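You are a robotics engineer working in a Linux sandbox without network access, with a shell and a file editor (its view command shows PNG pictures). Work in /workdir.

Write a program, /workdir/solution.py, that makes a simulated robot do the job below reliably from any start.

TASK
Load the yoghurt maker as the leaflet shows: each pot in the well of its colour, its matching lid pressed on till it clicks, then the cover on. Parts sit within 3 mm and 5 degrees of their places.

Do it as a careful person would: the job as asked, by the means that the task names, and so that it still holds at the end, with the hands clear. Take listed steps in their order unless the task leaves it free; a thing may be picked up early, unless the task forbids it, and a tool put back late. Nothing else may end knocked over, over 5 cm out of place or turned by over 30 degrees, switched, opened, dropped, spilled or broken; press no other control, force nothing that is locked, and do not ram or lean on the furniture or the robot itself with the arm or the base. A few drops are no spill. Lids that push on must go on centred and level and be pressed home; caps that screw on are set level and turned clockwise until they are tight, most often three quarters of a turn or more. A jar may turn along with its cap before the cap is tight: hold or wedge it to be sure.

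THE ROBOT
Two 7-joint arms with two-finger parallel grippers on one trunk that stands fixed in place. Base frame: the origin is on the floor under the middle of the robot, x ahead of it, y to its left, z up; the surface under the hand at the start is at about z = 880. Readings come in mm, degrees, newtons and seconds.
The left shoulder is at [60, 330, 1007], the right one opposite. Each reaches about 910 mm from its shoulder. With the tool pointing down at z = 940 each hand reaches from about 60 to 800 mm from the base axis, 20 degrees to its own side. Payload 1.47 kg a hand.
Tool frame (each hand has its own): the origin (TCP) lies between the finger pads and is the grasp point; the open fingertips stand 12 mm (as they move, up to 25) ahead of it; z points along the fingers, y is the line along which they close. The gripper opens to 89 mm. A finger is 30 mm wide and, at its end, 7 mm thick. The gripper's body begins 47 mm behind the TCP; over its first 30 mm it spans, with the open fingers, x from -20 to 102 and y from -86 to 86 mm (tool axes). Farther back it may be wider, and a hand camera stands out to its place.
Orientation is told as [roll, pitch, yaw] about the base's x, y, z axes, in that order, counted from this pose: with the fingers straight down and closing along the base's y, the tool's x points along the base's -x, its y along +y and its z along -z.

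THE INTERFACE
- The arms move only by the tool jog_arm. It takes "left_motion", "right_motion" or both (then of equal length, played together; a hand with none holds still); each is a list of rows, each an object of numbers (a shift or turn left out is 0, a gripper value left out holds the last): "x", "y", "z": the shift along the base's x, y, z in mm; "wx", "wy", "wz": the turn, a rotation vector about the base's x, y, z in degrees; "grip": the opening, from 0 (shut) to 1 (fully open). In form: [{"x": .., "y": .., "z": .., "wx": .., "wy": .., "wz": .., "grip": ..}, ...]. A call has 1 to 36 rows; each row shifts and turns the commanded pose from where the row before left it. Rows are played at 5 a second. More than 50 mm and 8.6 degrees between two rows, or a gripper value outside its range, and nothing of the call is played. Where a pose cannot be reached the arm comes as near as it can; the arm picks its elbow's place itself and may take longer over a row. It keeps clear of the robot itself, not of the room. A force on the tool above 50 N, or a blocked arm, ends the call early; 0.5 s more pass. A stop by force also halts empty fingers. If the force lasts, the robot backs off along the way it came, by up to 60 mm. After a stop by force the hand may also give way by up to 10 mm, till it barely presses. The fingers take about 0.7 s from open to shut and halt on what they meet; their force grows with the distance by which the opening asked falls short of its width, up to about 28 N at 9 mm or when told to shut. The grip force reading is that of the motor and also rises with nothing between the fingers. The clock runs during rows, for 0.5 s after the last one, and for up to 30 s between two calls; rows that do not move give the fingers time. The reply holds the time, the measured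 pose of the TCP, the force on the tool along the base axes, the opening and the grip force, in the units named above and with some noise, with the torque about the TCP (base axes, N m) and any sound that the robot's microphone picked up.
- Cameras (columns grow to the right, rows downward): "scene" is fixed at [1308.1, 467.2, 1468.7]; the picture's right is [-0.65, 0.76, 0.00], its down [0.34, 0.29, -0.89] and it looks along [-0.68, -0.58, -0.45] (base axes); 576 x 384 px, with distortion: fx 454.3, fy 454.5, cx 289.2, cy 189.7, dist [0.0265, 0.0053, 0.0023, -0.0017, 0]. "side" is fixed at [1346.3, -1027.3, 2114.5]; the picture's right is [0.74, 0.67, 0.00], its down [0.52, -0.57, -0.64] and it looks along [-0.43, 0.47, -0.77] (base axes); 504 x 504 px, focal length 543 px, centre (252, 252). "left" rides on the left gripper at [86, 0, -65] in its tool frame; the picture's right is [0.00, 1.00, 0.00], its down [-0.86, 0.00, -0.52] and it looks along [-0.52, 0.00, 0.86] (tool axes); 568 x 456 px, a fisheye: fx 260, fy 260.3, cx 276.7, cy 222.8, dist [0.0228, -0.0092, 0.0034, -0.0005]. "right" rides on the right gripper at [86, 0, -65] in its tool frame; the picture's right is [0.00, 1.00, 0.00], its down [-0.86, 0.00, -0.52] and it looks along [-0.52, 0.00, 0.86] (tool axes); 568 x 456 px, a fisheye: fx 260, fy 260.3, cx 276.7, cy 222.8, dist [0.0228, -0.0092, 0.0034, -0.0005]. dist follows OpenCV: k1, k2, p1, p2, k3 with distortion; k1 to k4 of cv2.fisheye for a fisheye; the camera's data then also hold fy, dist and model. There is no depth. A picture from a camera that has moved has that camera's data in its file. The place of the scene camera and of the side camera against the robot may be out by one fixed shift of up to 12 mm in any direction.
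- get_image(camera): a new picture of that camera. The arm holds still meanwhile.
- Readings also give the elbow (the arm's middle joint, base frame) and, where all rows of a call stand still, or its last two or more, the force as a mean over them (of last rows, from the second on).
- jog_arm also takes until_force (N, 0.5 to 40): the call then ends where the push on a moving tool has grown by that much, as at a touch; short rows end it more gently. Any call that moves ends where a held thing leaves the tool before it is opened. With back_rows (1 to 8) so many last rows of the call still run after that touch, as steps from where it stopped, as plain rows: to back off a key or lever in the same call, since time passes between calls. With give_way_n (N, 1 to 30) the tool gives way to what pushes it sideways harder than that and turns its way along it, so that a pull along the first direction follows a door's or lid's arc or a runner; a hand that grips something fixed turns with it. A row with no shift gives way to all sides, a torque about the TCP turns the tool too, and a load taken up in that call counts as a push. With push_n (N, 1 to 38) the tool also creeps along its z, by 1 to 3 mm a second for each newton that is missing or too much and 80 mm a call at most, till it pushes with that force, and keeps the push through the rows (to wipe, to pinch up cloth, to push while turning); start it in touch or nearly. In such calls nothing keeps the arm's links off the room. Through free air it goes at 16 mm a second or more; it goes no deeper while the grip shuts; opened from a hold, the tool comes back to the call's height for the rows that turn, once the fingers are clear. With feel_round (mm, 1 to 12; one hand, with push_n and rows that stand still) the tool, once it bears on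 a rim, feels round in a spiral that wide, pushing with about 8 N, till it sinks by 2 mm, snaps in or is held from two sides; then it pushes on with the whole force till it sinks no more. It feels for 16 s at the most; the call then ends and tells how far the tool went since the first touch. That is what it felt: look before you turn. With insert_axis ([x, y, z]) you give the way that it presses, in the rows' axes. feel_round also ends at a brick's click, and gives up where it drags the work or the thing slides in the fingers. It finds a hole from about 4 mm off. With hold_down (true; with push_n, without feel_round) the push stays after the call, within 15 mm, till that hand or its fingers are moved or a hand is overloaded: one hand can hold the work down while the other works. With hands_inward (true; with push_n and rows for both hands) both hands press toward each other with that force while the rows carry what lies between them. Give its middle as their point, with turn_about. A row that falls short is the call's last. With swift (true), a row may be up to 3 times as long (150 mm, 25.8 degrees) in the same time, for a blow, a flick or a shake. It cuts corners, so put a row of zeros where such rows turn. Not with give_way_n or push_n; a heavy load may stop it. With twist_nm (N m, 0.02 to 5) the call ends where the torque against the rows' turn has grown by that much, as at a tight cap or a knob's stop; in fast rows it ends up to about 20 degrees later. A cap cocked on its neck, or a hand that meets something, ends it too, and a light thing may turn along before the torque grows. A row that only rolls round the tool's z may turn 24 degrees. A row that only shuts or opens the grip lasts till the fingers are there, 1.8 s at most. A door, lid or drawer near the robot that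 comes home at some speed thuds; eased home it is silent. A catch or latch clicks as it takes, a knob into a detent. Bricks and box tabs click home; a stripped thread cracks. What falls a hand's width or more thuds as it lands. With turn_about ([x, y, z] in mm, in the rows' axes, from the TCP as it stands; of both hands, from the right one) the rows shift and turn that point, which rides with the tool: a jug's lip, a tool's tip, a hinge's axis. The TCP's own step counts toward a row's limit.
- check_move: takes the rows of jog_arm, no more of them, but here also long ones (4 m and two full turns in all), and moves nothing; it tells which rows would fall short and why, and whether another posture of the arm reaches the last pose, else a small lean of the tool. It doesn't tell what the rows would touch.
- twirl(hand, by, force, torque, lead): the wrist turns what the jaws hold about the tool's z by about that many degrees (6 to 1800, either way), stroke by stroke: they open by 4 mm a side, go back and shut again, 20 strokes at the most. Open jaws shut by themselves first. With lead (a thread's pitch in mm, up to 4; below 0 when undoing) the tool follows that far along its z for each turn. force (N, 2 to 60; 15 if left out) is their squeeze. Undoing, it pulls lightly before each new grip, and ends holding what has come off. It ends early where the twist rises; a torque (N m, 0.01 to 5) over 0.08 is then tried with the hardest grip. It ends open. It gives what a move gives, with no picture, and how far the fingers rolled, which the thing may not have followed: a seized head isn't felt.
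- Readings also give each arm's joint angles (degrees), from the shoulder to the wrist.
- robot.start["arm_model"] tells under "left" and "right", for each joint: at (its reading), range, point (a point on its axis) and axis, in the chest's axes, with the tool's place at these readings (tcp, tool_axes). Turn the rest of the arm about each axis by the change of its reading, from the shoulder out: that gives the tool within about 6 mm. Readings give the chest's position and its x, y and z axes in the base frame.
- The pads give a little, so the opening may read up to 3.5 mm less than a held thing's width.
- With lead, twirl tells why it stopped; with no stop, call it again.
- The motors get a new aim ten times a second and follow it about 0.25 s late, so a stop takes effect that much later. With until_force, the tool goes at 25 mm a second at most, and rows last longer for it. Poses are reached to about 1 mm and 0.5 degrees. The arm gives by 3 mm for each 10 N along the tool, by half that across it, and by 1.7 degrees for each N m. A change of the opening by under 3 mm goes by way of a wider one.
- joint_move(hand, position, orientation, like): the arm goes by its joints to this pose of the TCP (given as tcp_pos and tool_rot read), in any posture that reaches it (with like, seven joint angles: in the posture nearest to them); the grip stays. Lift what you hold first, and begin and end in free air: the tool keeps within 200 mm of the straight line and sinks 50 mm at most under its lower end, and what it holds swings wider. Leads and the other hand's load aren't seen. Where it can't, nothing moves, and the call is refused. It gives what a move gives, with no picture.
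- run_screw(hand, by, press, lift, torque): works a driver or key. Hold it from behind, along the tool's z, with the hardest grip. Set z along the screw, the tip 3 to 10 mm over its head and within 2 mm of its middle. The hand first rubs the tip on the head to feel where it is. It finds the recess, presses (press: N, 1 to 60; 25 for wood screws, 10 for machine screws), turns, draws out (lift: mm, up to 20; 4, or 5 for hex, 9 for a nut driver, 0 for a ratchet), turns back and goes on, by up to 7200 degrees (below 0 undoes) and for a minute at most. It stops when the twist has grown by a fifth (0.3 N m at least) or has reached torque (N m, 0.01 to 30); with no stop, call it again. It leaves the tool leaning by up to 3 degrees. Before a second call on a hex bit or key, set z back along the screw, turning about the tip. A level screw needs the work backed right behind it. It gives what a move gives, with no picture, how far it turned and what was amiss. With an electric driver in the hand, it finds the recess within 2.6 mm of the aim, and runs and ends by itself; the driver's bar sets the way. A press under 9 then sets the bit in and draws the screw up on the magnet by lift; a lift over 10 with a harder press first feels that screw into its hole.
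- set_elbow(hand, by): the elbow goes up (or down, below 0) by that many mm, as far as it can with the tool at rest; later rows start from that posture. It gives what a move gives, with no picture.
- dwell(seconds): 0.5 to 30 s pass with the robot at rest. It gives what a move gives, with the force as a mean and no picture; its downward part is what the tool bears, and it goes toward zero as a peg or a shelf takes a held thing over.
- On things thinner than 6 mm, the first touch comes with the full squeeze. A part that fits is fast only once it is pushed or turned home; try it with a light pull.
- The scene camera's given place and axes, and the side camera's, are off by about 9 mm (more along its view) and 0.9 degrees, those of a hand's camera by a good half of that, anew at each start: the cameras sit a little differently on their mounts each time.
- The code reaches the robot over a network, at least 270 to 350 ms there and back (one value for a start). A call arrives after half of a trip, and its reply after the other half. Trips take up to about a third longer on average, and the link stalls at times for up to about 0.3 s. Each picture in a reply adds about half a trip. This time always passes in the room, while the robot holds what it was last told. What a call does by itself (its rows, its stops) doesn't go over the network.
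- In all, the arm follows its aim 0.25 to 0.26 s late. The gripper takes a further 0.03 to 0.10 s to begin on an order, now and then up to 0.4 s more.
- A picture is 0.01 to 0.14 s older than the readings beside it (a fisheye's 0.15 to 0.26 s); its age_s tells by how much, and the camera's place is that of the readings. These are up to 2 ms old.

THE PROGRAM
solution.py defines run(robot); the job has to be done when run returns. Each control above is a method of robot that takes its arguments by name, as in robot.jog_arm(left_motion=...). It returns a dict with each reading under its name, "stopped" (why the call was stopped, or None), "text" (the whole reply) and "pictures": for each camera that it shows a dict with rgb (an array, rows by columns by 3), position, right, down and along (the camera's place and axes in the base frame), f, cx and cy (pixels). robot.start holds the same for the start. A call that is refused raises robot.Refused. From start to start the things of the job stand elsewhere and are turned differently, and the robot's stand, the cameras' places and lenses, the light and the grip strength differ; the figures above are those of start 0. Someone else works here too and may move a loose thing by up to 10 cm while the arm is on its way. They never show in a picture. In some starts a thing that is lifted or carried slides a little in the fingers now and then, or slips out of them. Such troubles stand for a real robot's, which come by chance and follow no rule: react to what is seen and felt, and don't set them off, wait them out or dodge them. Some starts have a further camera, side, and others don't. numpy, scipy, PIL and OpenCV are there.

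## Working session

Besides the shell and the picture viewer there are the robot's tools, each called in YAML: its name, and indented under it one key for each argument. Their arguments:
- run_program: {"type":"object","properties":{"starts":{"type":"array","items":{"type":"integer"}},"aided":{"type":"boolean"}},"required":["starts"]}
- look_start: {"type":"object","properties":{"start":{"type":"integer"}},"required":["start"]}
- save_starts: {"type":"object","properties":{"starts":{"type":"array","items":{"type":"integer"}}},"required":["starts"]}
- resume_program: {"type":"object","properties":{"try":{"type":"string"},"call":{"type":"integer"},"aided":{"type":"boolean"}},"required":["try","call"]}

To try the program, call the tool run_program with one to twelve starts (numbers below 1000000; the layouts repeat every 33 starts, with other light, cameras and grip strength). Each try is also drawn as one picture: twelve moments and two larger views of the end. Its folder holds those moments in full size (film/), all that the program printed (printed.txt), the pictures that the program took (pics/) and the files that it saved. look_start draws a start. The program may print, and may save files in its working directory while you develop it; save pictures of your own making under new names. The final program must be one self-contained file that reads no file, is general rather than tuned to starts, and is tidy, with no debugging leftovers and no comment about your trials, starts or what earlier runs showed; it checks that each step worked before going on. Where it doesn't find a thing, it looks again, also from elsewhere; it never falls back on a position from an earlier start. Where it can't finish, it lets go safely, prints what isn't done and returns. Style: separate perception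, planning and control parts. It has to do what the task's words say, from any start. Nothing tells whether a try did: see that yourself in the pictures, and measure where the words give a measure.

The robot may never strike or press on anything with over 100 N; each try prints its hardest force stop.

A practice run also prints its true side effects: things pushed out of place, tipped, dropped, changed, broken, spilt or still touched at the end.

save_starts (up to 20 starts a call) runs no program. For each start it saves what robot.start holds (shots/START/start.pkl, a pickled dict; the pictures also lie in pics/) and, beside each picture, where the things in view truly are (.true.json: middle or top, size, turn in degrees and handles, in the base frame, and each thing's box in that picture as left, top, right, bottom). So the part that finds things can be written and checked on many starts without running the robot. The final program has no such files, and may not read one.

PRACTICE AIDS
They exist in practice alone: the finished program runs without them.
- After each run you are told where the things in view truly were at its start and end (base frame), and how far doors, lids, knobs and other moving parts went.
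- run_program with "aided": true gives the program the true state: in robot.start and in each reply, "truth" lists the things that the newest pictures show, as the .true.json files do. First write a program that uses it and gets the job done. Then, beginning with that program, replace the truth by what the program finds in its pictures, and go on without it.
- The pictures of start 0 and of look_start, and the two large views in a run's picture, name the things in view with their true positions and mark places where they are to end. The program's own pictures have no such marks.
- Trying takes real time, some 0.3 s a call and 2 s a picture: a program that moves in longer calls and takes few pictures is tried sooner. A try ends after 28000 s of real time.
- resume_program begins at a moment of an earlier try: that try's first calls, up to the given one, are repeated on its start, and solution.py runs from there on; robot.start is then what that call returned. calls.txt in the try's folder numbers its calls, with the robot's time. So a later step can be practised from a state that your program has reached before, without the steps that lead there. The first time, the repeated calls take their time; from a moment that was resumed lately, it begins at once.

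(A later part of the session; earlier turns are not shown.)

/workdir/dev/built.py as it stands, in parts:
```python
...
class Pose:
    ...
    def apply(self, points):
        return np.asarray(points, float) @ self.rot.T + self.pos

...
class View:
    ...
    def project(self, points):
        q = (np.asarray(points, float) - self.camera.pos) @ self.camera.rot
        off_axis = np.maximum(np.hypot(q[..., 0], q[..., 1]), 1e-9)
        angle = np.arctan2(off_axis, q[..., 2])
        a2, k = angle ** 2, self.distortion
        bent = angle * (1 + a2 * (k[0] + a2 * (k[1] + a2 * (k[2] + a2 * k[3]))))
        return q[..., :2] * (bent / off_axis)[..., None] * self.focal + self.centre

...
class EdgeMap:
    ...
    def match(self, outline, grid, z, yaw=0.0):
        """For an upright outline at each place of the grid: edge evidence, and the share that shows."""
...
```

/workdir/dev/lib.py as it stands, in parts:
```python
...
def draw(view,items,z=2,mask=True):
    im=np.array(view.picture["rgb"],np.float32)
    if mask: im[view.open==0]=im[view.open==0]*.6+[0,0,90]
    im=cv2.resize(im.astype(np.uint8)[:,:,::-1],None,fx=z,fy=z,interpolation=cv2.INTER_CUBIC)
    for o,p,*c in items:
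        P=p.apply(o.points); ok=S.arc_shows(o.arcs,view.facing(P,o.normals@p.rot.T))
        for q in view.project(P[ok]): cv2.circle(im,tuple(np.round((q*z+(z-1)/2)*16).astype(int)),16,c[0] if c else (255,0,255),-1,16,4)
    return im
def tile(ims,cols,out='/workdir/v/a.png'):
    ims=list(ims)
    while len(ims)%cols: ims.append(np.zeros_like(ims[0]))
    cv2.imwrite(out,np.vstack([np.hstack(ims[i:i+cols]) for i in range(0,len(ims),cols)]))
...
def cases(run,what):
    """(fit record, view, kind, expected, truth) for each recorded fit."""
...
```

```bash
cd /workdir; cat src/p4_move.py src/p5_job.py
```

```text
# ======================================================================================
# Control
# ======================================================================================

class Trouble(Exception):
    """A step did not come out as planned; it is worth looking again and trying anew."""


class Arm:
    """One arm with its gripper and camera. aim is the pose that the arm was last told."""

    MOST_ROWS = 36
    FREE_STEP, CARRY_STEP, LIFT_STEP, GUARDED_STEP, GENTLE_STEP = 40.0, 28.0, 15.0, 5.0, 2.0  # mm a row

    def __init__(self, robot, name):
        self.robot, self.name, self.reading = robot, name, robot.start
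        chest = Pose(np.array(robot.start["chest position"]), np.array(robot.start["chest axes"]).T)
        self.shoulder = Shoulder(chest.apply(robot.start["arm_model"][name]["point"][1]))
        self.mount, self.reading_error = np.zeros(6), np.zeros(3)
        self.aim = self.pose
        self.hold = None
        self.clicked = False

    def read(self, what):
        return np.array(self.reading[f"{self.name}_{what}"], float)

    @property
    def pose(self):
        rot = Rotation.from_euler("xyz", self.read("tool_rot"), degrees=True).as_matrix()
        return Pose(self.read("tcp_pos") - self.reading_error, rot @ FINGERS_DOWN)

    @property
    def gap(self):
        return float(self.read("finger_gap"))

    @property
    def load(self):
        """The pose of the held part."""
        return self.hold.part_in(self.pose)

    def call(self, control, **arguments):
        try:
            return control(**arguments)
        except self.robot.Refused as refusal:
            raise Trouble(f"the robot refused a call ({refusal})") from refusal

    def look(self):
        """Take a picture; its camera's place also brings the readings into line with the pictures."""
        view = View(self.call(self.robot.get_image, camera=self.name)["pictures"][self.name], self.gap, self.mount)
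        error = 0.5 * (self.pose.pos - view.tool.pos)
        self.reading_error, self.aim = self.reading_error + error, self.aim.shifted(-error)
        return view

    def jog(self, rows, **options):
        self.reading = self.call(self.robot.jog_arm, **{f"{self.name}_motion": rows}, **options)
        self.clicked |= "snap" in str(self.reading.get("heard"))
        if self.hold and self.gap < 0.6 * self.hold.kind.grip_width:
            self.aim, self.hold = self.pose, None
            raise Trouble("it slipped out of the fingers")

    def raise_elbow(self):
        """An elbow that has drifted aside would drive the first joint into its stop on a long move.

        So would raising it from far round the back; that waits till the hand is nearer.
        """
        _, forward, aside = self.read("joint angles")[:3]
        if abs(aside) > 20.0 and (forward > 0.0 or abs(aside) < 65.0):
            self.reading = self.call(self.robot.set_elbow, hand=self.name, by=200.0)
            self.aim = self.pose

    def move(self, *targets, step=FREE_STEP, gap=None, **options):
        """Go through the targets on straight lines; False if the arm was stopped or fell short."""
        if level_distance(self.aim.pos, targets[-1].pos) > 80.0:
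            self.raise_elbow()
        path = [self.aim]
        for target in targets:
            path += self.shoulder.route(path[-1], target, step)
        path.append(path[-1])
        grip = {} if gap is None else {"grip": min(gap / FULL_OPENING, 1.0)}
        for first in range(0, len(path) - 1, self.MOST_ROWS):
            poses = path[first:first + self.MOST_ROWS + 1]
            shifts = [np.r_[b.pos - a.pos, turn_vector(b.rot @ a.rot.T)].tolist() for a, b in zip(poses, poses[1:])]
            self.jog([dict(zip(("x", "y", "z", "wx", "wy", "wz"), shift), **grip) for shift in shifts], **options)
            if self.reading["stopped"] or not self.pose.is_near(poses[-1], 6.0, 3.0):
                self.aim = self.pose
                return False
            self.aim = poses[-1]
        return True

    def travel(self, target, room, gap=None):
        """Go to a pose over all that is in the way."""
        points = self.hold.points(True) if self.hold else gripper_points(FULL_OPENING, fingertip_lead(0.0))
        step = self.CARRY_STEP if self.hold else self.FREE_STEP
        for _ in range(2):
            first, *rest = transit(self.shoulder, self.aim, target, points, room, step)
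            corners = [] if first.is_near(self.aim, 1.0, 1.0) else [first, first]
            corners += rest + ([] if rest[-1].is_near(target, 0.01, 1.0) else [rest[-1], target])
            if self.move(*corners, step=step, gap=gap):
                return
        raise Trouble(f"the {self.name} arm did not get where it was sent")

    def glide(self, targets, force, step=GUARDED_STEP):
        """Go slowly to each target, making up for the miss at the one before; False on a touch."""
        for target in targets:
            if not self.move(target, step=step, until_force=force):
                return False
            self.aim = self.pose
        return True

    def feel_in(self, force):
        """Feel round for the opening that the held part has just missed, and push it in."""
        self.jog([{"z": 0.0}] * 2, push_n=force, feel_round=4.0, insert_axis=[0.0, 0.0, -1.0])
        self.aim = self.pose

    def grip(self, hold):
        """Shut the fingers; False if they do not end on a part of this kind."""
        self.jog([{"grip": 0.0}])
        if abs(self.gap - hold.kind.grip_width) > 4.0:
            self.jog([{"grip": (hold.kind.grip_width + FINGER_PLAY) / FULL_OPENING}])
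            return False
        self.hold = hold
        return True

    def release(self):
        width, self.hold = self.hold.kind.grip_width, None
        self.jog([{"grip": (width + FINGER_PLAY) / FULL_OPENING}])

    def put_down(self, floor):
        """Lower the held part till it touches, let go, and come back up."""
        start = self.aim
        self.glide([start.raised(floor - 10.0 - self.load.pos[2])], 4.0, 3.0)
        self.release()
        self.move(start, step=self.LIFT_STEP)

    def unwind(self):
        """Roll a wrist that stands near its far end stop back into its working range."""
        rows = int((self.read("joint angles")[6] - 90.0) / 8.0)
        if rows > 0:
            self.jog([{"wz": 8.0 * float(self.shoulder.side)}] * rows)
            self.aim = self.pose


# ======================================================================================
# The job
# ======================================================================================

class GiveUp(Exception):
    """The job cannot be finished."""


class Job:
    PARKING = (295.0, -18.0, 1170.0, 40.0)  # distance from the shoulder, inward angle, height, swing
    STATIONS = ((470.0, -8.0), (500.0, 12.0), (550.0, 30.0), (400.0, 38.0))  # distance, inward angle
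    TOURS = ((1140.0, 30.0), (1100.0, 65.0), (1150.0, 100.0))  # height, swing
    CLOSE_LOOKS = {"right": (540.0, ((180, 30, 0), (210, 110, 20), (210, 110, -20), (180, 200, 0))),
                   "left": (570.0, ((220, 30, 0), (220, 100, 0)))}  # farthest distance; height, swing, lean
    MOST_TRIES = 20  # moves for one step of the leaflet

    def __init__(self, robot):
        self.arms = {name: Arm(robot, name) for name in ("left", "right")}
        self.scene = self.planner = None

    def run(self):
        self.get_bearings()
        for parts in self.planner.steps():
            self.do_step(parts)

    def wind_up(self):
        """Get both hands empty and clear, and tell what is not done."""
        for arm in self.arms.values():
            with suppress(Trouble):
                if arm.hold:
                    arm.put_down(self.scene.bench)
                self.park(arm)
        undone = [str(part) for part in self.scene.parts if not part.placed] if self.scene else ["every part"]
        print(f"Not in place: {', '.join(undone)}." if undone else "The yoghurt maker is loaded and covered.")

    # ---- keeping the arms out of each other's way

    def park(self, arm):
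        parking = arm.shoulder.station(*self.PARKING)
        if arm.aim.is_near(parking, 10.0, 5.0):
            return
        if self.planner:
            arm.travel(parking, self.planner.room(), gap=FULL_OPENING)
        else:
            arm.move(parking, gap=FULL_OPENING)

    def use(self, hand):
        for arm in self.arms.values():
            if arm.name != hand:
                self.park(arm)
        return self.arms[hand]

    # ---- looking round

    def tour(self, hand, height, swing):
        """Pictures of one side of the bench from above."""
        arm = self.use(hand)
        self.park(arm)
        views = [arm.look()]
        for distance, inward in self.STATIONS:
            arm.move(arm.shoulder.station(distance, inward, height, swing))
            views.append(arm.look())
        return views

    def circle_maker(self, hand, maker):
        """Pictures of the maker with the hand turned and leant in several ways."""
        arm, (distance, stances), views = self.use(hand), self.CLOSE_LOOKS[hand], []
        over = arm.shoulder.drawn_in(maker.pos, distance)
        for height, swing, lean in stances:
            pose = arm.shoulder.tool_at(over + UP * height, swing, (0.0, lean))
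            arm.move(pose.shifted((DECK_HEIGHT - height) * pose.axis * [1, 1, 0]))
            views.append(arm.look())
        return views

    def calibrate_on_maker(self, tour):
        """Find the maker and how both hand cameras are mounted; the scene and the views, or None."""
        left, right = self.arms["left"], self.arms["right"]
        right_views = self.tour("right", *tour)
        maker = search_maker(right_views, MAKER_AREA, BENCH_GUESS)
        if maker is None:
            return None
        close = self.circle_maker("right", maker)
        right.mount, maker, quality = calibrate(close + right_views, maker, (15.0, 15.0, 3.0, 3.0))
        wells = well_colours([view.mounted(right.mount) for view in close], maker)
        if quality < SURE_FIT or wells is None:
            return None
        left_views = self.tour("left", *tour) + self.circle_maker("left", maker)
        left.mount, _, quality = calibrate(left_views[-4:], maker, (0.01,) * 4)
        if quality < SURE_FIT:
            return None
        return Scene(maker, wells), [View(view.picture, view.gap, arm.mount)
                                     for arm, views in ((right, right_views), (left, left_views)) for view in views]

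    def get_bearings(self):
        for arm in self.arms.values():
            arm.unwind()
        found = next(filter(None, map(self.calibrate_on_maker, self.TOURS)), None)
        if found is None:
            raise GiveUp("the yoghurt maker was not found")
        self.scene, views = found
        self.planner = Planner(self.scene, {name: arm.shoulder for name, arm in self.arms.items()})
        self.scene.find_parts(views)

    def survey(self):
        """Find the maker and the loose parts anew, looking from elsewhere while any is missing."""
        views = []
        for tour in self.TOURS:
            views += self.tour("left", *tour) + self.tour("right", *tour)
            if self.scene.find_maker(views):
                self.scene.find_parts(views)
                if not self.scene.missing():
                    return
        self.scene.find_strays(views)

    # ---- moving the parts

    def do_step(self, parts):
        """Bring the parts of one step of the leaflet to their places."""
        in_doubt, stuck = bool(self.scene.missing()), 0
        for _ in range(self.MOST_TRIES):
            if in_doubt:
                self.survey()
            left_to_do = [part for part in parts if not part.placed]
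            if not left_to_do:
                return
            choice = self.planner.next_move(left_to_do)
            stuck = 0 if choice else stuck + 1
            if stuck > 2:
                raise GiveUp(f"the {left_to_do[0]} is lost or cannot be gripped where it is")
            in_doubt = not (choice and self.attempt(*choice))
        raise GiveUp("too many moves went wrong")

    def attempt(self, part, move):
        """Make one move, which ends with the hand empty; False if it went wrong."""
        arm, origin = self.use(move.hand), part.pose
        try:
            if self.pick(arm, part, move):
                self.check_hold(arm, part)
                if move.spot:
                    self.set_down(arm, part, move.spot)
                else:
                    self.place(arm, part)
            return True
        except Trouble as trouble:
            print(f"{part}: {trouble}; looking again")
        if arm.hold:
            self.put_back(arm, part, origin)
        part.pose = None
        return False

    def pick(self, arm, part, move):
        """Grip and lift a part; False if a last look shows that it needs a new plan."""
        kind, hold, stance, expected = part.kind, move.hold, move.stance, part.pose
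        arm.travel(stance.hover(hold, expected), self.planner.room(), gap=kind.grip_width + FINGER_PLAY)
        part.pose = self.scene.sight(part, arm.look(), expected)
        if part.pose is None:
            raise Trouble("it is not where it was")
        if level_distance(part.pose.pos, expected.pos) > 5.0:
            return False
        way_in = [stance.tool(hold, part.pose, height) for height in (kind.height - kind.tip_height + 3.0, 0.0)]
        gripped = arm.glide(way_in, 5.0) and arm.grip(hold)
        arm.move(stance.hover(hold, part.pose), step=arm.LIFT_STEP)
        if not gripped:
            self.planner.failed_yaws[part].append(stance.yaw)
            raise Trouble("the fingers did not get round it")
        return True

    def check_hold(self, arm, part):
        """See how the part sits in the hand now."""
        view = arm.look()
        seen = sight_in_hand(part.kind, view, arm.hold.part_in(view.tool))
        if seen is None:
            raise Trouble("it does not show in the hand")
        arm.hold = Hold.seen(part.kind, seen, view.tool)
        part.pose = arm.load
        return view

    def hover_over(self, arm, part, goal):
        """Carry the held part over a goal, which may move with the maker, allowing for a slide on the way."""
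        for _ in range(4):
            room, expected = self.planner.room(without=[part]), goal()
            stance = best_stance(arm.shoulder, arm.hold, expected, room)
            if stance.cost == np.inf:
                raise Trouble("there is no room for the hand")
            arm.travel(stance.hover(arm.hold, expected), room)
            view = self.check_hold(arm, part)
            if level_distance(expected.pos, self.scene.maker.pos) < MAKER_RADIUS and not self.scene.track_maker([view]):
                raise Trouble("the maker is not where it was")
            if stance.hover(arm.hold, goal()).is_near(arm.pose, 7.0, 5.0):
                break
        return stance

    def put_back(self, arm, part, origin):
        with suppress(Trouble):
            self.hover_over(arm, part, lambda: origin)
        with suppress(Trouble):
            if arm.hold:
                arm.put_down(self.scene.bench)

    def let_go(self, arm, part, stance, goal):
        """Open, rise, and see where the part has come to stand."""
        arm.release()
        arm.move(arm.aim.raised(stance.rise), step=arm.LIFT_STEP)
        part.pose = self.scene.sight(part, arm.look(), goal)
        if part.pose is None:
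            raise Trouble("it does not show where it was let go")

    def set_down(self, arm, part, spot):
        """Stand the held part on a free spot."""
        stance = self.hover_over(arm, part, lambda: spot)
        if arm.glide([stance.tool(arm.hold, spot, 5.0)], 5.0):
            arm.glide([stance.tool(arm.hold, spot, -8.0)], 4.0, arm.GENTLE_STEP)
        if arm.load.pos[2] > spot.pos[2] + BOARD_THICKNESS + 4.0:
            arm.move(stance.hover(arm.hold, spot), step=arm.LIFT_STEP)
            raise Trouble("it does not go down on the bench")
        self.let_go(arm, part, stance, spot)

    def place(self, arm, part):
        """Put the held part in its place, and check that it sits there."""
        for feel in (False, True, True):
            stance = self.hover_over(arm, part, lambda: self.scene.goal(part))
            goal = self.scene.goal(part)
            if self.seat(arm, part, stance, goal, feel):
                break
            arm.move(arm.aim.at_height(stance.hover(arm.hold, goal).pos[2]), step=arm.LIFT_STEP)
        else:
            raise Trouble("it does not go down into its place")
        self.let_go(arm, part, stance, goal)
        if level_distance(part.pose.pos, goal.pos) > 3.5:
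            raise Trouble("it sits off its place")
        part.pose, part.placed = goal, True

    def seat(self, arm, part, stance, goal, feel):
        """Lower the held part into its place; True when it is all the way down, a lid with a click."""
        def at(height):
            return stance.tool(arm.hold, goal, height)

        def short():
            return arm.load.pos[2] - goal.pos[2]

        entry, arm.clicked = part.kind.entry, False
        if arm.glide([at(entry + 9.0), at(entry + 2.0)], 5.0):
            arm.glide([at(-12.0)], 7.0, 3.0)
        if feel and 3.0 < short() < entry + 4.0 and not arm.clicked:
            arm.feel_in(10.0)
        if part.kind is not LID:
            return short() < (8.0 if part.kind is POT else 3.0)
        for force in (14.0, 24.0):
            if not part.clicked and (arm.clicked or short() < 5.0):
                arm.glide([arm.aim.raised(-20.0)], force, arm.GENTLE_STEP)
                part.clicked = arm.clicked
        return part.clicked


def run(robot):
    job = Job(robot)
    try:
        job.run()
    except (GiveUp, Trouble) as reason:
        print(f"Stopped: {reason}.")
    job.wind_up()
```

```bash
cd /workdir; cat dev/rec.py; cat dev/moved.py; cat dev/lib.py; cat dev/show.py; ls dev
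```

```text
# ---- development wrapper
import pickle as _pickle, time as _time, traceback as _tb, resource as _res
_run = run
_FL = dict(yellow='lemon', red='strawberry', white='plain', brown='chocolate', blue='blueberry', green='pistachio')
class _Rec:
    def __init__(s, robot):
        s.r = robot; s.start = robot.start; s.Refused = robot.Refused; s.n = 0; s.truth = {}
        s.log = [('start', {}, s.slim(robot.start))]
    def slim(s, rep):
        d = dict(rep)
        for t in d.get('truth', []): s.truth[t['name']] = dict(t, n=s.n)
        if d.get('pictures'): d['pictures'] = {c: {k: v for k, v in p.items() if k != 'rgb'} for c, p in d['pictures'].items()}
        return d
    def __getattr__(s, name):
        def call(**k):
            rep = getattr(s.r, name)(**k); s.n += 1
            s.log.append((name, k, s.slim(rep))); return rep
        return call
def _spy(rec):
    G = globals(); out = open('fits.txt', 'w', buffering=1); np.set_printoptions(precision=1, suppress=True, linewidth=220)
    last, cur, rec.fits = {}, [None], []
    def say(*a): print(rec.n, *a, file=out)
    def terr(part, pose):
        t = rec.truth.get('yoghurt maker cover' if part.kind is COVER else _FL[part.colour] + ' yoghurt pot' if part.kind is POT else part.colour + ' pot lid')
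        return f"tilt {tilt_of(pose.axis):.1f}" + (f"/{t['tilt']} err {pose.apply([0, 0, part.kind.height / 2]) - t['centre']}" + ('' if t['n'] == rec.n else ' (old)') if t else f" at {pose.pos}")
    def wrap(owner, name, after):
        f = owner[name] if isinstance(owner, dict) else getattr(owner, name)
        def g(*a, **k):
            r = f(*a, **k); after(r, *a, **k); return r
        owner.__setitem__(name, g) if isinstance(owner, dict) else setattr(owner, name, g)
    def keep(what, part, view, e, r):
        rec.fits.append(dict(n=rec.n, what=what, part=str(part), gap=view.gap, camera=(view.camera.pos, view.camera.rot), expected=(e.pos, e.rot), pose=(last['pose'].pos, last['pose'].rot), q=last['q']))
        say(what, part, 'OK' if r else 'NONE', f"q {last['q']:.2f} d", last['pose'].pos - e.pos, terr(part, last['pose']), f"col {colour_mismatch(last.get('rgb'), part.colour):.1f} {last.get('rgb')}" if what == 'sight' else '')
    wrap(G, 'best_fit', lambda r, *a, **k: last.update(pose=r[0], q=r[1]))
    wrap(G, 'colour_of', lambda r, *a, **k: last.update(rgb=r))
    wrap(G, 'fit_maker', lambda r, *a, **k: last.update(maker=r))
    wrap(G, 'calibrate', lambda r, *a, **k: say('calib', r[0].round(3).tolist(), r[1].pos, f'q {r[2]:.2f}'))
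    wrap(G, 'sight_in_hand', lambda r, kind, view, e, *a: keep(' hand', cur[0], view, e, r))
    wrap(Scene, 'sight', lambda r, sc, part, view, e: keep('sight', part, view, e, r))
    wrap(Scene, 'track_maker', lambda r, sc, *a: say('  maker', r, f"q {last['maker'][1]:.2f}", sc.maker.pos, round(bearing(sc.maker.rot[:, 0]), 1)))
    wrap(Scene, 'find_parts', lambda r, sc, *a: say('found', *[f'\n     {p}: ' + (terr(p, p.pose) if p.pose else 'MISSING') for p in sc.parts if not p.placed]))
    def plan(m, pl, part, *a):
        cur[0] = part; say('plan', part, m.hand, f'cost {m.cost:.1f} pitch {yaw_and_lean(m.hold.tool.rot)[1][1]:.0f}', 'spot' if m.spot else '')
    wrap(Planner, 'choose', plan)
    wrap(Job, 'seat', lambda r, job, arm, part, stance, goal, feel: say('  seat', part, r, 'off', arm.load.pos - goal.pos, arm.clicked))
    wrap(Scene, 'find_strays', lambda r, sc, *a: say('strays', *[f'\n     {p}: ' + (terr(p, p.pose) if p.pose else 'MISSING') + str(p.placed) for p in sc.parts]))
def run(robot):
    rec = _Rec(robot); t0 = _time.time(); _spy(rec)
    try: _run(rec)
    except Exception: _tb.print_exc()
    finally:
        _pickle.dump(rec.log, open('log.pkl', 'wb')); _pickle.dump(rec.fits, open('fits.pkl', 'wb'))
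        print('real', round(_time.time() - t0), 'cpu', round(_time.process_time()), 'MB', _res.getrusage(_res.RUSAGE_SELF).ru_maxrss // 1024)
import pickle,glob,sys,numpy as np
for f in sorted(sum((glob.glob(f'/workdir/runs/{a}_start*/log.pkl') for a in sys.argv[1:]),[])):
    L=pickle.load(open(f,'rb')); T={}
    for n,(nm,k,r) in enumerate(L):
        g=[np.array(r.get(h+'_tcp_pos',[0,0,0])) for h in('left','right')]
        if nm=='get_image': continue
        for t in r.get('truth',[]):
            c=np.array(t['centre']); o=T.get(t['name'])
            if 'pot' in t['name'] and o is not None and np.hypot(*(c-o)[:2])>6 and c[2]<945 and o[2]<945: print(f.split('/')[-2],n,round(r['clock']),t['name'],o,'->',c,t.get('tilt'),'hands',*[x.round() for x in g])
            T[t['name']]=c
import sys, glob, json, pickle, numpy as np, cv2, types
sys.path.insert(0,'/workdir/dev')
src=''.join(open(f).read() for f in sorted(glob.glob('/workdir/src/p*.py')))
open('/workdir/dev/built.py','w').write(src)
import built as S
from geo import load, loadpic
from scipy.spatial.transform import Rotation as Rot
np.set_printoptions(precision=2,suppress=True,linewidth=200)
def toolpose(d,h): return S.Pose(np.array(d[h+'_tcp_pos']),Rot.from_euler('xyz',d[h+'_tool_rot'],degrees=True).as_matrix()@S.FINGERS_DOWN)
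def startview(d,h,m=np.zeros(6)): return S.View(d['pictures'][h],d[h+'_finger_gap'],m)
def draw(view,items,z=2,mask=True):
    im=np.array(view.picture["rgb"],np.float32)
    if mask: im[view.open==0]=im[view.open==0]*.6+[0,0,90]
    im=cv2.resize(im.astype(np.uint8)[:,:,::-1],None,fx=z,fy=z,interpolation=cv2.INTER_CUBIC)
    for o,p,*c in items:
        P=p.apply(o.points); ok=S.arc_shows(o.arcs,view.facing(P,o.normals@p.rot.T))
        for q in view.project(P[ok]): cv2.circle(im,tuple(np.round((q*z+(z-1)/2)*16).astype(int)),16,c[0] if c else (255,0,255),-1,16,4)
    return im
def tile(ims,cols,out='/workdir/v/a.png'):
    ims=list(ims)
    while len(ims)%cols: ims.append(np.zeros_like(ims[0]))
    cv2.imwrite(out,np.vstack([np.hstack(ims[i:i+cols]) for i in range(0,len(ims),cols)]))
STARTS=sorted(int(p.split('/')[-1]) for p in glob.glob('/workdir/shots/*'))
def loadviews(run):
    V=pickle.load(open(f'/workdir/runs/{run}/views.pkl','rb'))
    return V
def mkview(v,m=np.zeros(6)): return S.View(v['picture'],v['gap'],m)
def survey(s,run='007'):
    C=pickle.load(open(f'/workdir/dev/calib{run}.pkl','rb'))[s]
    V=loadviews(f'{run}_start{s}')
    return [mkview(v,C[v['arm']]) for v in V if v['tag']!='still'],S.Pose(C['pos'],C['rot']),load(s)[1]
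import replay as _rp
FLV=_rp.FL
def cases(run,what):
    """(fit record, view, kind, expected, truth) for each recorded fit."""
    F=_rp.Fake(run)
    for f in pickle.load(open(f'/workdir/runs/{run}/fits.pkl','rb')):
        if f['what'].strip()!=what: continue
        r=F.full(f['n']); v=S.View(list(r['pictures'].values())[0],f['gap'],np.zeros(6)); v.camera=S.Pose(*f['camera'])
        w=f['part'].split(); kind={'pot':S.POT,'lid':S.LID,'cover':S.COVER}[w[-1]]
        name='yoghurt maker cover' if kind is S.COVER else FLV[w[0]]+' yoghurt pot' if kind is S.POT else w[0]+' pot lid'
        yield f,v,kind,S.Pose(*f['expected']),F.truth.get(name)
import sys,pickle,numpy as np
run=sys.argv[1]; a=int(sys.argv[2]) if len(sys.argv)>2 else 0; b=int(sys.argv[3]) if len(sys.argv)>3 else 9999
L=pickle.load(open(f'/workdir/runs/{run}/log.pkl','rb'))
np.set_printoptions(precision=1,suppress=True,linewidth=250)
last=L[0][2]
for n,(name,k,r) in enumerate(L):
    if name=='start': continue
    if name=='get_image':
        if a<=n<=b: print(n,'pic',k['camera'])
        continue
    h='left' if 'left_motion' in k or k.get('hand')=='left' else 'right'; rows=k.get(h+'_motion',[])
    d=np.array([sum(x.get(c,0) for x in rows) for c in 'xyz']); p=np.array(r[h+'_tcp_pos'])
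    extra=[l[:230] for l in r['text'].split('\n') if not l.startswith(('left_','right_','chest','clock','left joints','right joints','stops so'))]
    extra=[('TOUCH' if 'changed by as much' in l else l) for l in extra]
    o={x:v for x,v in k.items() if not x.endswith('motion')}
    if a<=n<=b: print(n,f"{r['clock']:.0f}",h[0],len(rows),'d',d,'p',p,'e',p-np.array(last[h+'_tcp_pos'])-d,r[h+'_tool_rot'],'F',r[h+'_wrist_force'],'g',r[h+'_finger_gap'],*(['J',np.round(r[h+'_joint angles']).astype(int).tolist(),np.round(r[h+'_elbow'])] if len(sys.argv)>4 else []),*o.values(),*extra)
    last=r
base.py
built.py
c0.pkl
calib007.pkl
collect.py
geo.py
ik.py
job_survey.py
lib.py
mk.sh
mock.py
mont.py
moved.py
rec.py
replay.py
show.py
t10.py
t11.py
t12.py
t13.py
t14.py
t15.py
t16.py
t2.py
t3.py
t4.py
t5.py
t6.py
t7.py
t8.py
t9.py
t_calib.py
t_plan.py
```

```bash
cd /workdir; for r in runs/012_*; do echo "== $r"; cat $r/printed.txt | cut -c1-150; grep -h "calib\|NONE\|maker False" $r/fits.txt | cut -c1-220; done; python3 dev/moved.py 012
```

```text
== runs/012_start34
blue pot: it is not where it was; looking again
The yoghurt maker is loaded and covered.
real 1743 cpu 140 MB 250
23 calib [0.49, -1.213, -5.25, 0.001, 0.088, -0.206] [ 613.8 -236.8  880.9] q 0.79
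41 calib [-4.626, 3.321, 3.512, 0.42, 0.142, -0.504] [ 613.8 -236.8  880.9] q 0.80
153 sight blue pot NONE q 0.83 d [ 0.9 -0.1 -0.1] tilt 0.0/0 err [-0.2  0.1  0.9] col 5.7 [65.7 66.6 67.4]
== runs/012_start37
yellow pot: it slipped out of the fingers; looking again
white pot: it slipped out of the fingers; looking again
brown pot: it slipped out of the fingers; looking again
The yoghurt maker is loaded and covered.
real 2021 cpu 181 MB 252
22 calib [-1.989, -4.163, 8.084, -0.261, 0.324, -0.101] [ 607.2 -180.1  881.1] q 0.84
38 calib [-0.271, -1.794, -0.122, 0.202, 0.597, -0.479] [ 607.2 -180.1  881.1] q 0.78
== runs/012_start38
The yoghurt maker is loaded and covered.
real 1563 cpu 114 MB 248
25 calib [3.678, 3.69, -13.92, 0.333, 0.313, -0.202] [ 568.4 -193.4  881.5] q 0.85
42 calib [3.692, 0.588, -3.806, 0.345, 0.427, 0.041] [ 568.4 -193.3  881.5] q 0.77
== runs/012_start40
The yoghurt maker is loaded and covered.
real 1667 cpu 130 MB 252
22 calib [-0.224, 1.662, -5.712, 0.017, -0.034, 0.595] [ 608.2 -179.4  881.5] q 0.84
39 calib [-1.229, 5.238, 0.721, 0.583, -0.231, -0.332] [ 608.2 -179.4  881.5] q 0.81
== runs/012_start41
white pot: it slipped out of the fingers; looking again
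The yoghurt maker is loaded and covered.
real 1748 cpu 147 MB 249
21 calib [2.343, 2.511, -9.49, -0.426, 0.002, -0.421] [ 607.8 -229.3  881.3] q 0.82
37 calib [4.75, 1.087, -0.922, 0.329, -0.519, -0.084] [ 607.8 -229.3  881.3] q 0.80
== runs/012_start42
green pot: it is not where it was; looking again
The yoghurt maker is loaded and covered.
real 1747 cpu 146 MB 248
21 calib [4.888, -1.729, -1.904, 0.433, 0.26, 0.097] [ 608.1 -229.9  881.6] q 0.83
37 calib [4.927, 5.041, -0.575, -0.258, 0.082, 0.158] [ 608.1 -229.9  881.6] q 0.81
119 sight green pot NONE q 0.25 d [-4.3 -1.6  0. ] tilt 0.0/0 err [50.6 -5.5  1.6] col 3.5 [163.5 105.3  56.5]
== runs/012_start43
red pot: the fingers did not get round it; looking again
The yoghurt maker is loaded and covered.
real 1852 cpu 154 MB 252
21 calib [4.255, 1.108, -7.558, -0.039, 0.032, 0.208] [ 663.1 -174.5  881.5] q 0.82
37 calib [2.111, 5.882, -3.31, 0.268, 0.24, 0.162] [ 663.1 -174.5  881.5] q 0.77
== runs/012_start44
brown lid: it is not where it was; looking again
The yoghurt maker is loaded and covered.
real 1835 cpu 146 MB 249
22 calib [1.332, 2.609, -0.842, -0.55, 0.157, 0.092] [ 611.  -237.7  881.3] q 0.84
38 calib [-1.067, 4.758, -2.836, 0.333, -0.355, 0.334] [ 611.  -237.7  881.3] q 0.79
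295 sight brown lid NONE q 0.92 d [ 1.  -0.4 -0. ] tilt 0.0/0 err [-0.6  0.7  1.4] col 3.8 [158.2 133.6 130.4]
012_start37 139 347 plain yoghurt pot [694.  18. 925.] -> [692.  24. 925.] 0 hands [ 690.   16. 1031.] [ 338. -418. 1171.]
012_start38 173 404 white pot lid [466. 262. 895.] -> [458. 262. 936.] 12 hands [ 340.  422. 1169.] [453. 261. 956.]
012_start42 118 291 pistachio yoghurt pot [610. 211. 925.] -> [555. 215. 925.] 0 hands [ 607.  209. 1030.] [ 340. -421. 1170.]
012_start43 283 657 white pot lid [545. 290. 897.] -> [535. 298. 938.] 18 hands [530. 304. 959.] [ 338. -421. 1171.]
012_start43 285 663 white pot lid [535. 298. 938.] -> [338. -51. 930.] 1 hands [340. -51. 951.] [ 338. -421. 1171.]
```

```bash
cd /workdir; cat runs/012_*/fits.txt | grep "sight" | python3 -c "
import sys,re,collections
D=collections.defaultdict(list)
for l in sys.stdin:
    m=re.match(r'\d+ sight (.*) (OK|NONE) q (\S+) .* col (\S+)',l)
    D[m[1]].append((float(m[4]),float(m[3])))
for k,v in sorted(D.items()): print(k,'col',sorted(x[0] for x in v)[-6:],'q',sorted(x[1] for x in v)[:5])
"; cat runs/012_*/fits.txt | grep "seat" | python3 -c "
import sys,re,collections,numpy as np
D=collections.defaultdict(list)
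for l in sys.stdin:
    m=re.match(r'\d+ +seat (?:\w+ )?(pot|lid|cover) (\w+) off \[(.*)\] (\w+)',l)
    D[m[1],m[2],m[4]].append([float(x) for x in m[3].split()])
for k,v in sorted(D.items()): v=np.array(v); print(k,len(v),'z',np.sort(v[:,2]).round(1).tolist(),'xy max',np.hypot(v[:,0],v[:,1]).max())
"; cat runs/012_*/fits.txt | grep " maker" | awk '{print $5}' | sort -n | head -8
```

```text
blue lid col [0.1, 0.1, 0.1, 0.1, 0.1, 0.2] q [0.57, 0.77, 0.77, 0.79, 0.79]
blue pot col [0.2, 0.2, 0.6, 2.1, 3.5, 5.7] q [0.79, 0.83, 0.83, 0.84, 0.85]
brown lid col [0.6, 1.4, 1.5, 1.7, 3.1, 3.8] q [0.71, 0.77, 0.77, 0.83, 0.85]
brown pot col [0.7, 0.8, 1.0, 1.2, 1.7, 1.8] q [0.72, 0.73, 0.78, 0.79, 0.8]
cover col [0.0, 0.0, 0.0, 0.0, 0.0, 0.0] q [0.61, 0.69, 0.7, 0.72, 0.74]
green lid col [0.5, 0.7, 0.8, 0.9, 1.0, 1.5] q [0.74, 0.79, 0.79, 0.8, 0.81]
green pot col [0.4, 0.5, 0.7, 2.5, 2.5, 3.5] q [0.25, 0.72, 0.77, 0.78, 0.78]
red lid col [0.3, 0.3, 0.4, 0.5, 0.5, 0.6] q [0.73, 0.79, 0.81, 0.85, 0.85]
red pot col [2.5, 2.5, 2.5, 2.5, 2.5, 2.5] q [0.74, 0.74, 0.76, 0.79, 0.82]
white lid col [0.5, 0.5, 0.5, 0.6, 0.6, 0.9] q [0.44, 0.48, 0.62, 0.63, 0.63]
white pot col [2.0, 2.5, 2.5, 2.5, 2.5, 2.5] q [0.63, 0.73, 0.74, 0.75, 0.77]
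yellow lid col [0.5, 0.7, 0.7, 0.8, 0.8, 1.1] q [0.81, 0.81, 0.87, 0.87, 0.87]
yellow pot col [0.5, 0.5, 0.5, 0.6, 0.7, 0.8] q [0.81, 0.83, 0.83, 0.84, 0.87]
('cover', 'True', 'False') 8 z [-1.1, -0.7, -0.6, -0.4, -0.3, -0.3, -0.2, -0.1] xy max 1.746424919657298
('lid', 'True', 'True') 48 z [-5.2, -4.3, -3.0, -2.0, -2.0, -1.6, -1.5, -1.5, -1.4, -1.1, -1.1, -0.9, -0.9, -0.8, -0.7, -0.7, -0.6, -0.5, -0.5, -0.5, -0.5, -0.5, -0.5, -0.4, -0.4, -0.4, -0.4, -0.2, -0.2, -0.2, -0.1, -0.1, -0.1, -0.0, 0.0, 0.0, 0.0, 0.1, 0.2, 0.2, 0.2, 0.3, 0.3, 0.4, 0.5, 0.7, 0.7, 0.8] xy max 2.0
('pot', 'False', 'False') 1 z [15.2] xy max 1.019803902718557
('pot', 'True', 'False') 48 z [-0.5, -0.4, -0.3, -0.3, -0.3, -0.3, -0.3, -0.3, -0.3, -0.3, -0.2, -0.2, -0.2, -0.2, -0.1, -0.1, -0.1, -0.0, 0.0, -0.0, 0.1, 0.1, 0.1, 0.1, 0.1, 0.1, 0.1, 0.1, 0.1, 0.1, 0.1, 0.1, 0.2, 0.2, 0.2, 0.2, 0.2, 0.2, 0.3, 0.4, 0.4, 0.4, 0.4, 0.4, 0.6, 0.6, 0.8, 1.4] xy max 1.7691806012954132
0.69
0.75
0.77
0.77
0.79
0.79
0.80
0.80
```

```bash
cd /workdir/dev; cat replay.py | head -50; cat > t17.py <<'E'
from lib import *
ims=[]
for run,n in (('012_start34',153),('012_start44',295)):
    for f,v,kind,e,t in cases(run,'sight'):
        if f['n']==n:
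            p=S.Pose(*f['pose']); im=draw(v,[(kind.outline,p),(kind.paint,p,(0,255,0))],z=4,mask=False); c=(v.project(p.apply([0,0,kind.height/2]))*4).astype(int)
            ims.append(im[max(c[1]-330,0):max(c[1]-330,0)+660,c[0]-330:c[0]+330])
tile(ims,2)
E
OMP_NUM_THREADS=1 timeout 300 python3 t17.py
```

```text
"""Replay a recorded run through the recorded program (or the current one with CUR=1), printing estimates against the truth."""
import sys,os,pickle,glob,importlib.util; sys.path.insert(0,'/workdir/dev')
import numpy as np, cv2
np.set_printoptions(precision=1,suppress=True,linewidth=220)
FL=dict(yellow='lemon',red='strawberry',white='plain',brown='chocolate',blue='blueberry',green='pistachio')
def tname(p): return 'yoghurt maker cover' if p.kind.name=='cover' else FL[p.colour]+' yoghurt pot' if p.kind.name=='pot' else p.colour+' pot lid'
class End(BaseException): pass
class Fake:
    class Refused(Exception): pass
    def __init__(s,run,stop=10**9):
        s.dir=f'/workdir/runs/{run}'; s.L=pickle.load(open(s.dir+'/log.pkl','rb')); s.n=0; s.stop=stop; s.truth={}
        fs=[f for f in sorted(glob.glob(s.dir+'/pics/*.png'),key=lambda f:int(os.path.basename(f).split('_')[0])) if '/000_' not in f]
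        s.files=dict(zip([n for n,l in enumerate(s.L) if l[0]=='get_image'],fs)); s.start=s.full(0)
    def full(s,n):
        r=dict(s.L[n][2])
        if r.get('pictures'): r['pictures']={c:dict(p,rgb=cv2.imread(s.files[n] if n else f'{s.dir}/pics/000_{c}.png')[:,:,::-1].copy()) for c,p in r['pictures'].items()}
        for t in r.get('truth',[]): s.truth[t['name']]=dict(t,n=n)
        return r
    def __getattr__(s,name):
        def call(**k):
            s.n+=1
            if s.n>=len(s.L) or s.n>s.stop: raise End()
            if s.L[s.n][0]!=name: print('DIVERGED at',s.n,name,s.L[s.n][0]); raise End()
            return s.full(s.n)
        return call
def module(run):
    if os.environ.get('CUR'):
        from lib import S; return S
    sp=importlib.util.spec_from_file_location('sol',f'/workdir/runs/{run}/solution.py'); m=importlib.util.module_from_spec(sp); sys.modules['sol']=m; sp.loader.exec_module(m); return m
def replay(run,stop=10**9):
    S=module(run); F=Fake(run,stop); job=S.Job(F); keep=[]
    def terr(part,pose):
        t=F.truth.get(tname(part))
        if not t: return ''
        return f"err {pose.apply([0,0,part.kind.height/2])-t['centre']} tilt {S.tilt_of(pose.axis):.1f}/{t['tilt']}"+('' if t['n']==F.n else ' (old)')
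    bf=S.best_fit; last={}
    def best_fit(kind,views,guesses,*a,**k):
        r=bf(kind,views,guesses,*a,**k); last.update(pose=r[0],q=r[1],kind=kind,view=views[0],n=F.n,guess=guesses[0],args=(a,k)); keep.append(dict(last)); return r
    S.best_fit=best_fit
    sg=S.Scene.sight
    def sight(self,part,views,expected,**k):
        r=sg(self,part,views,expected,**k); print(F.n,'sight',part,'OK' if r else 'NONE',f"q {last['q']:.2f} d",last['pose'].pos-expected.pos,terr(part,last['pose'])); return r
    S.Scene.sight=sight
    ih=S.sight_in_hand
    def inhand(kind,view,expected,*a,**k):
        r=ih(kind,view,expected,*a,**k); print(F.n,' hand',cur[0],'OK' if r else 'NONE',f"q {last['q']:.2f} d",last['pose'].pos-expected.pos,terr(cur[0],last['pose'])); return r
    S.sight_in_hand=inhand
    fm=S.fit_maker; tm=S.Scene.track_maker
    def track(self,*a,**k):
        def fit(views,g,*aa,**kk):
```

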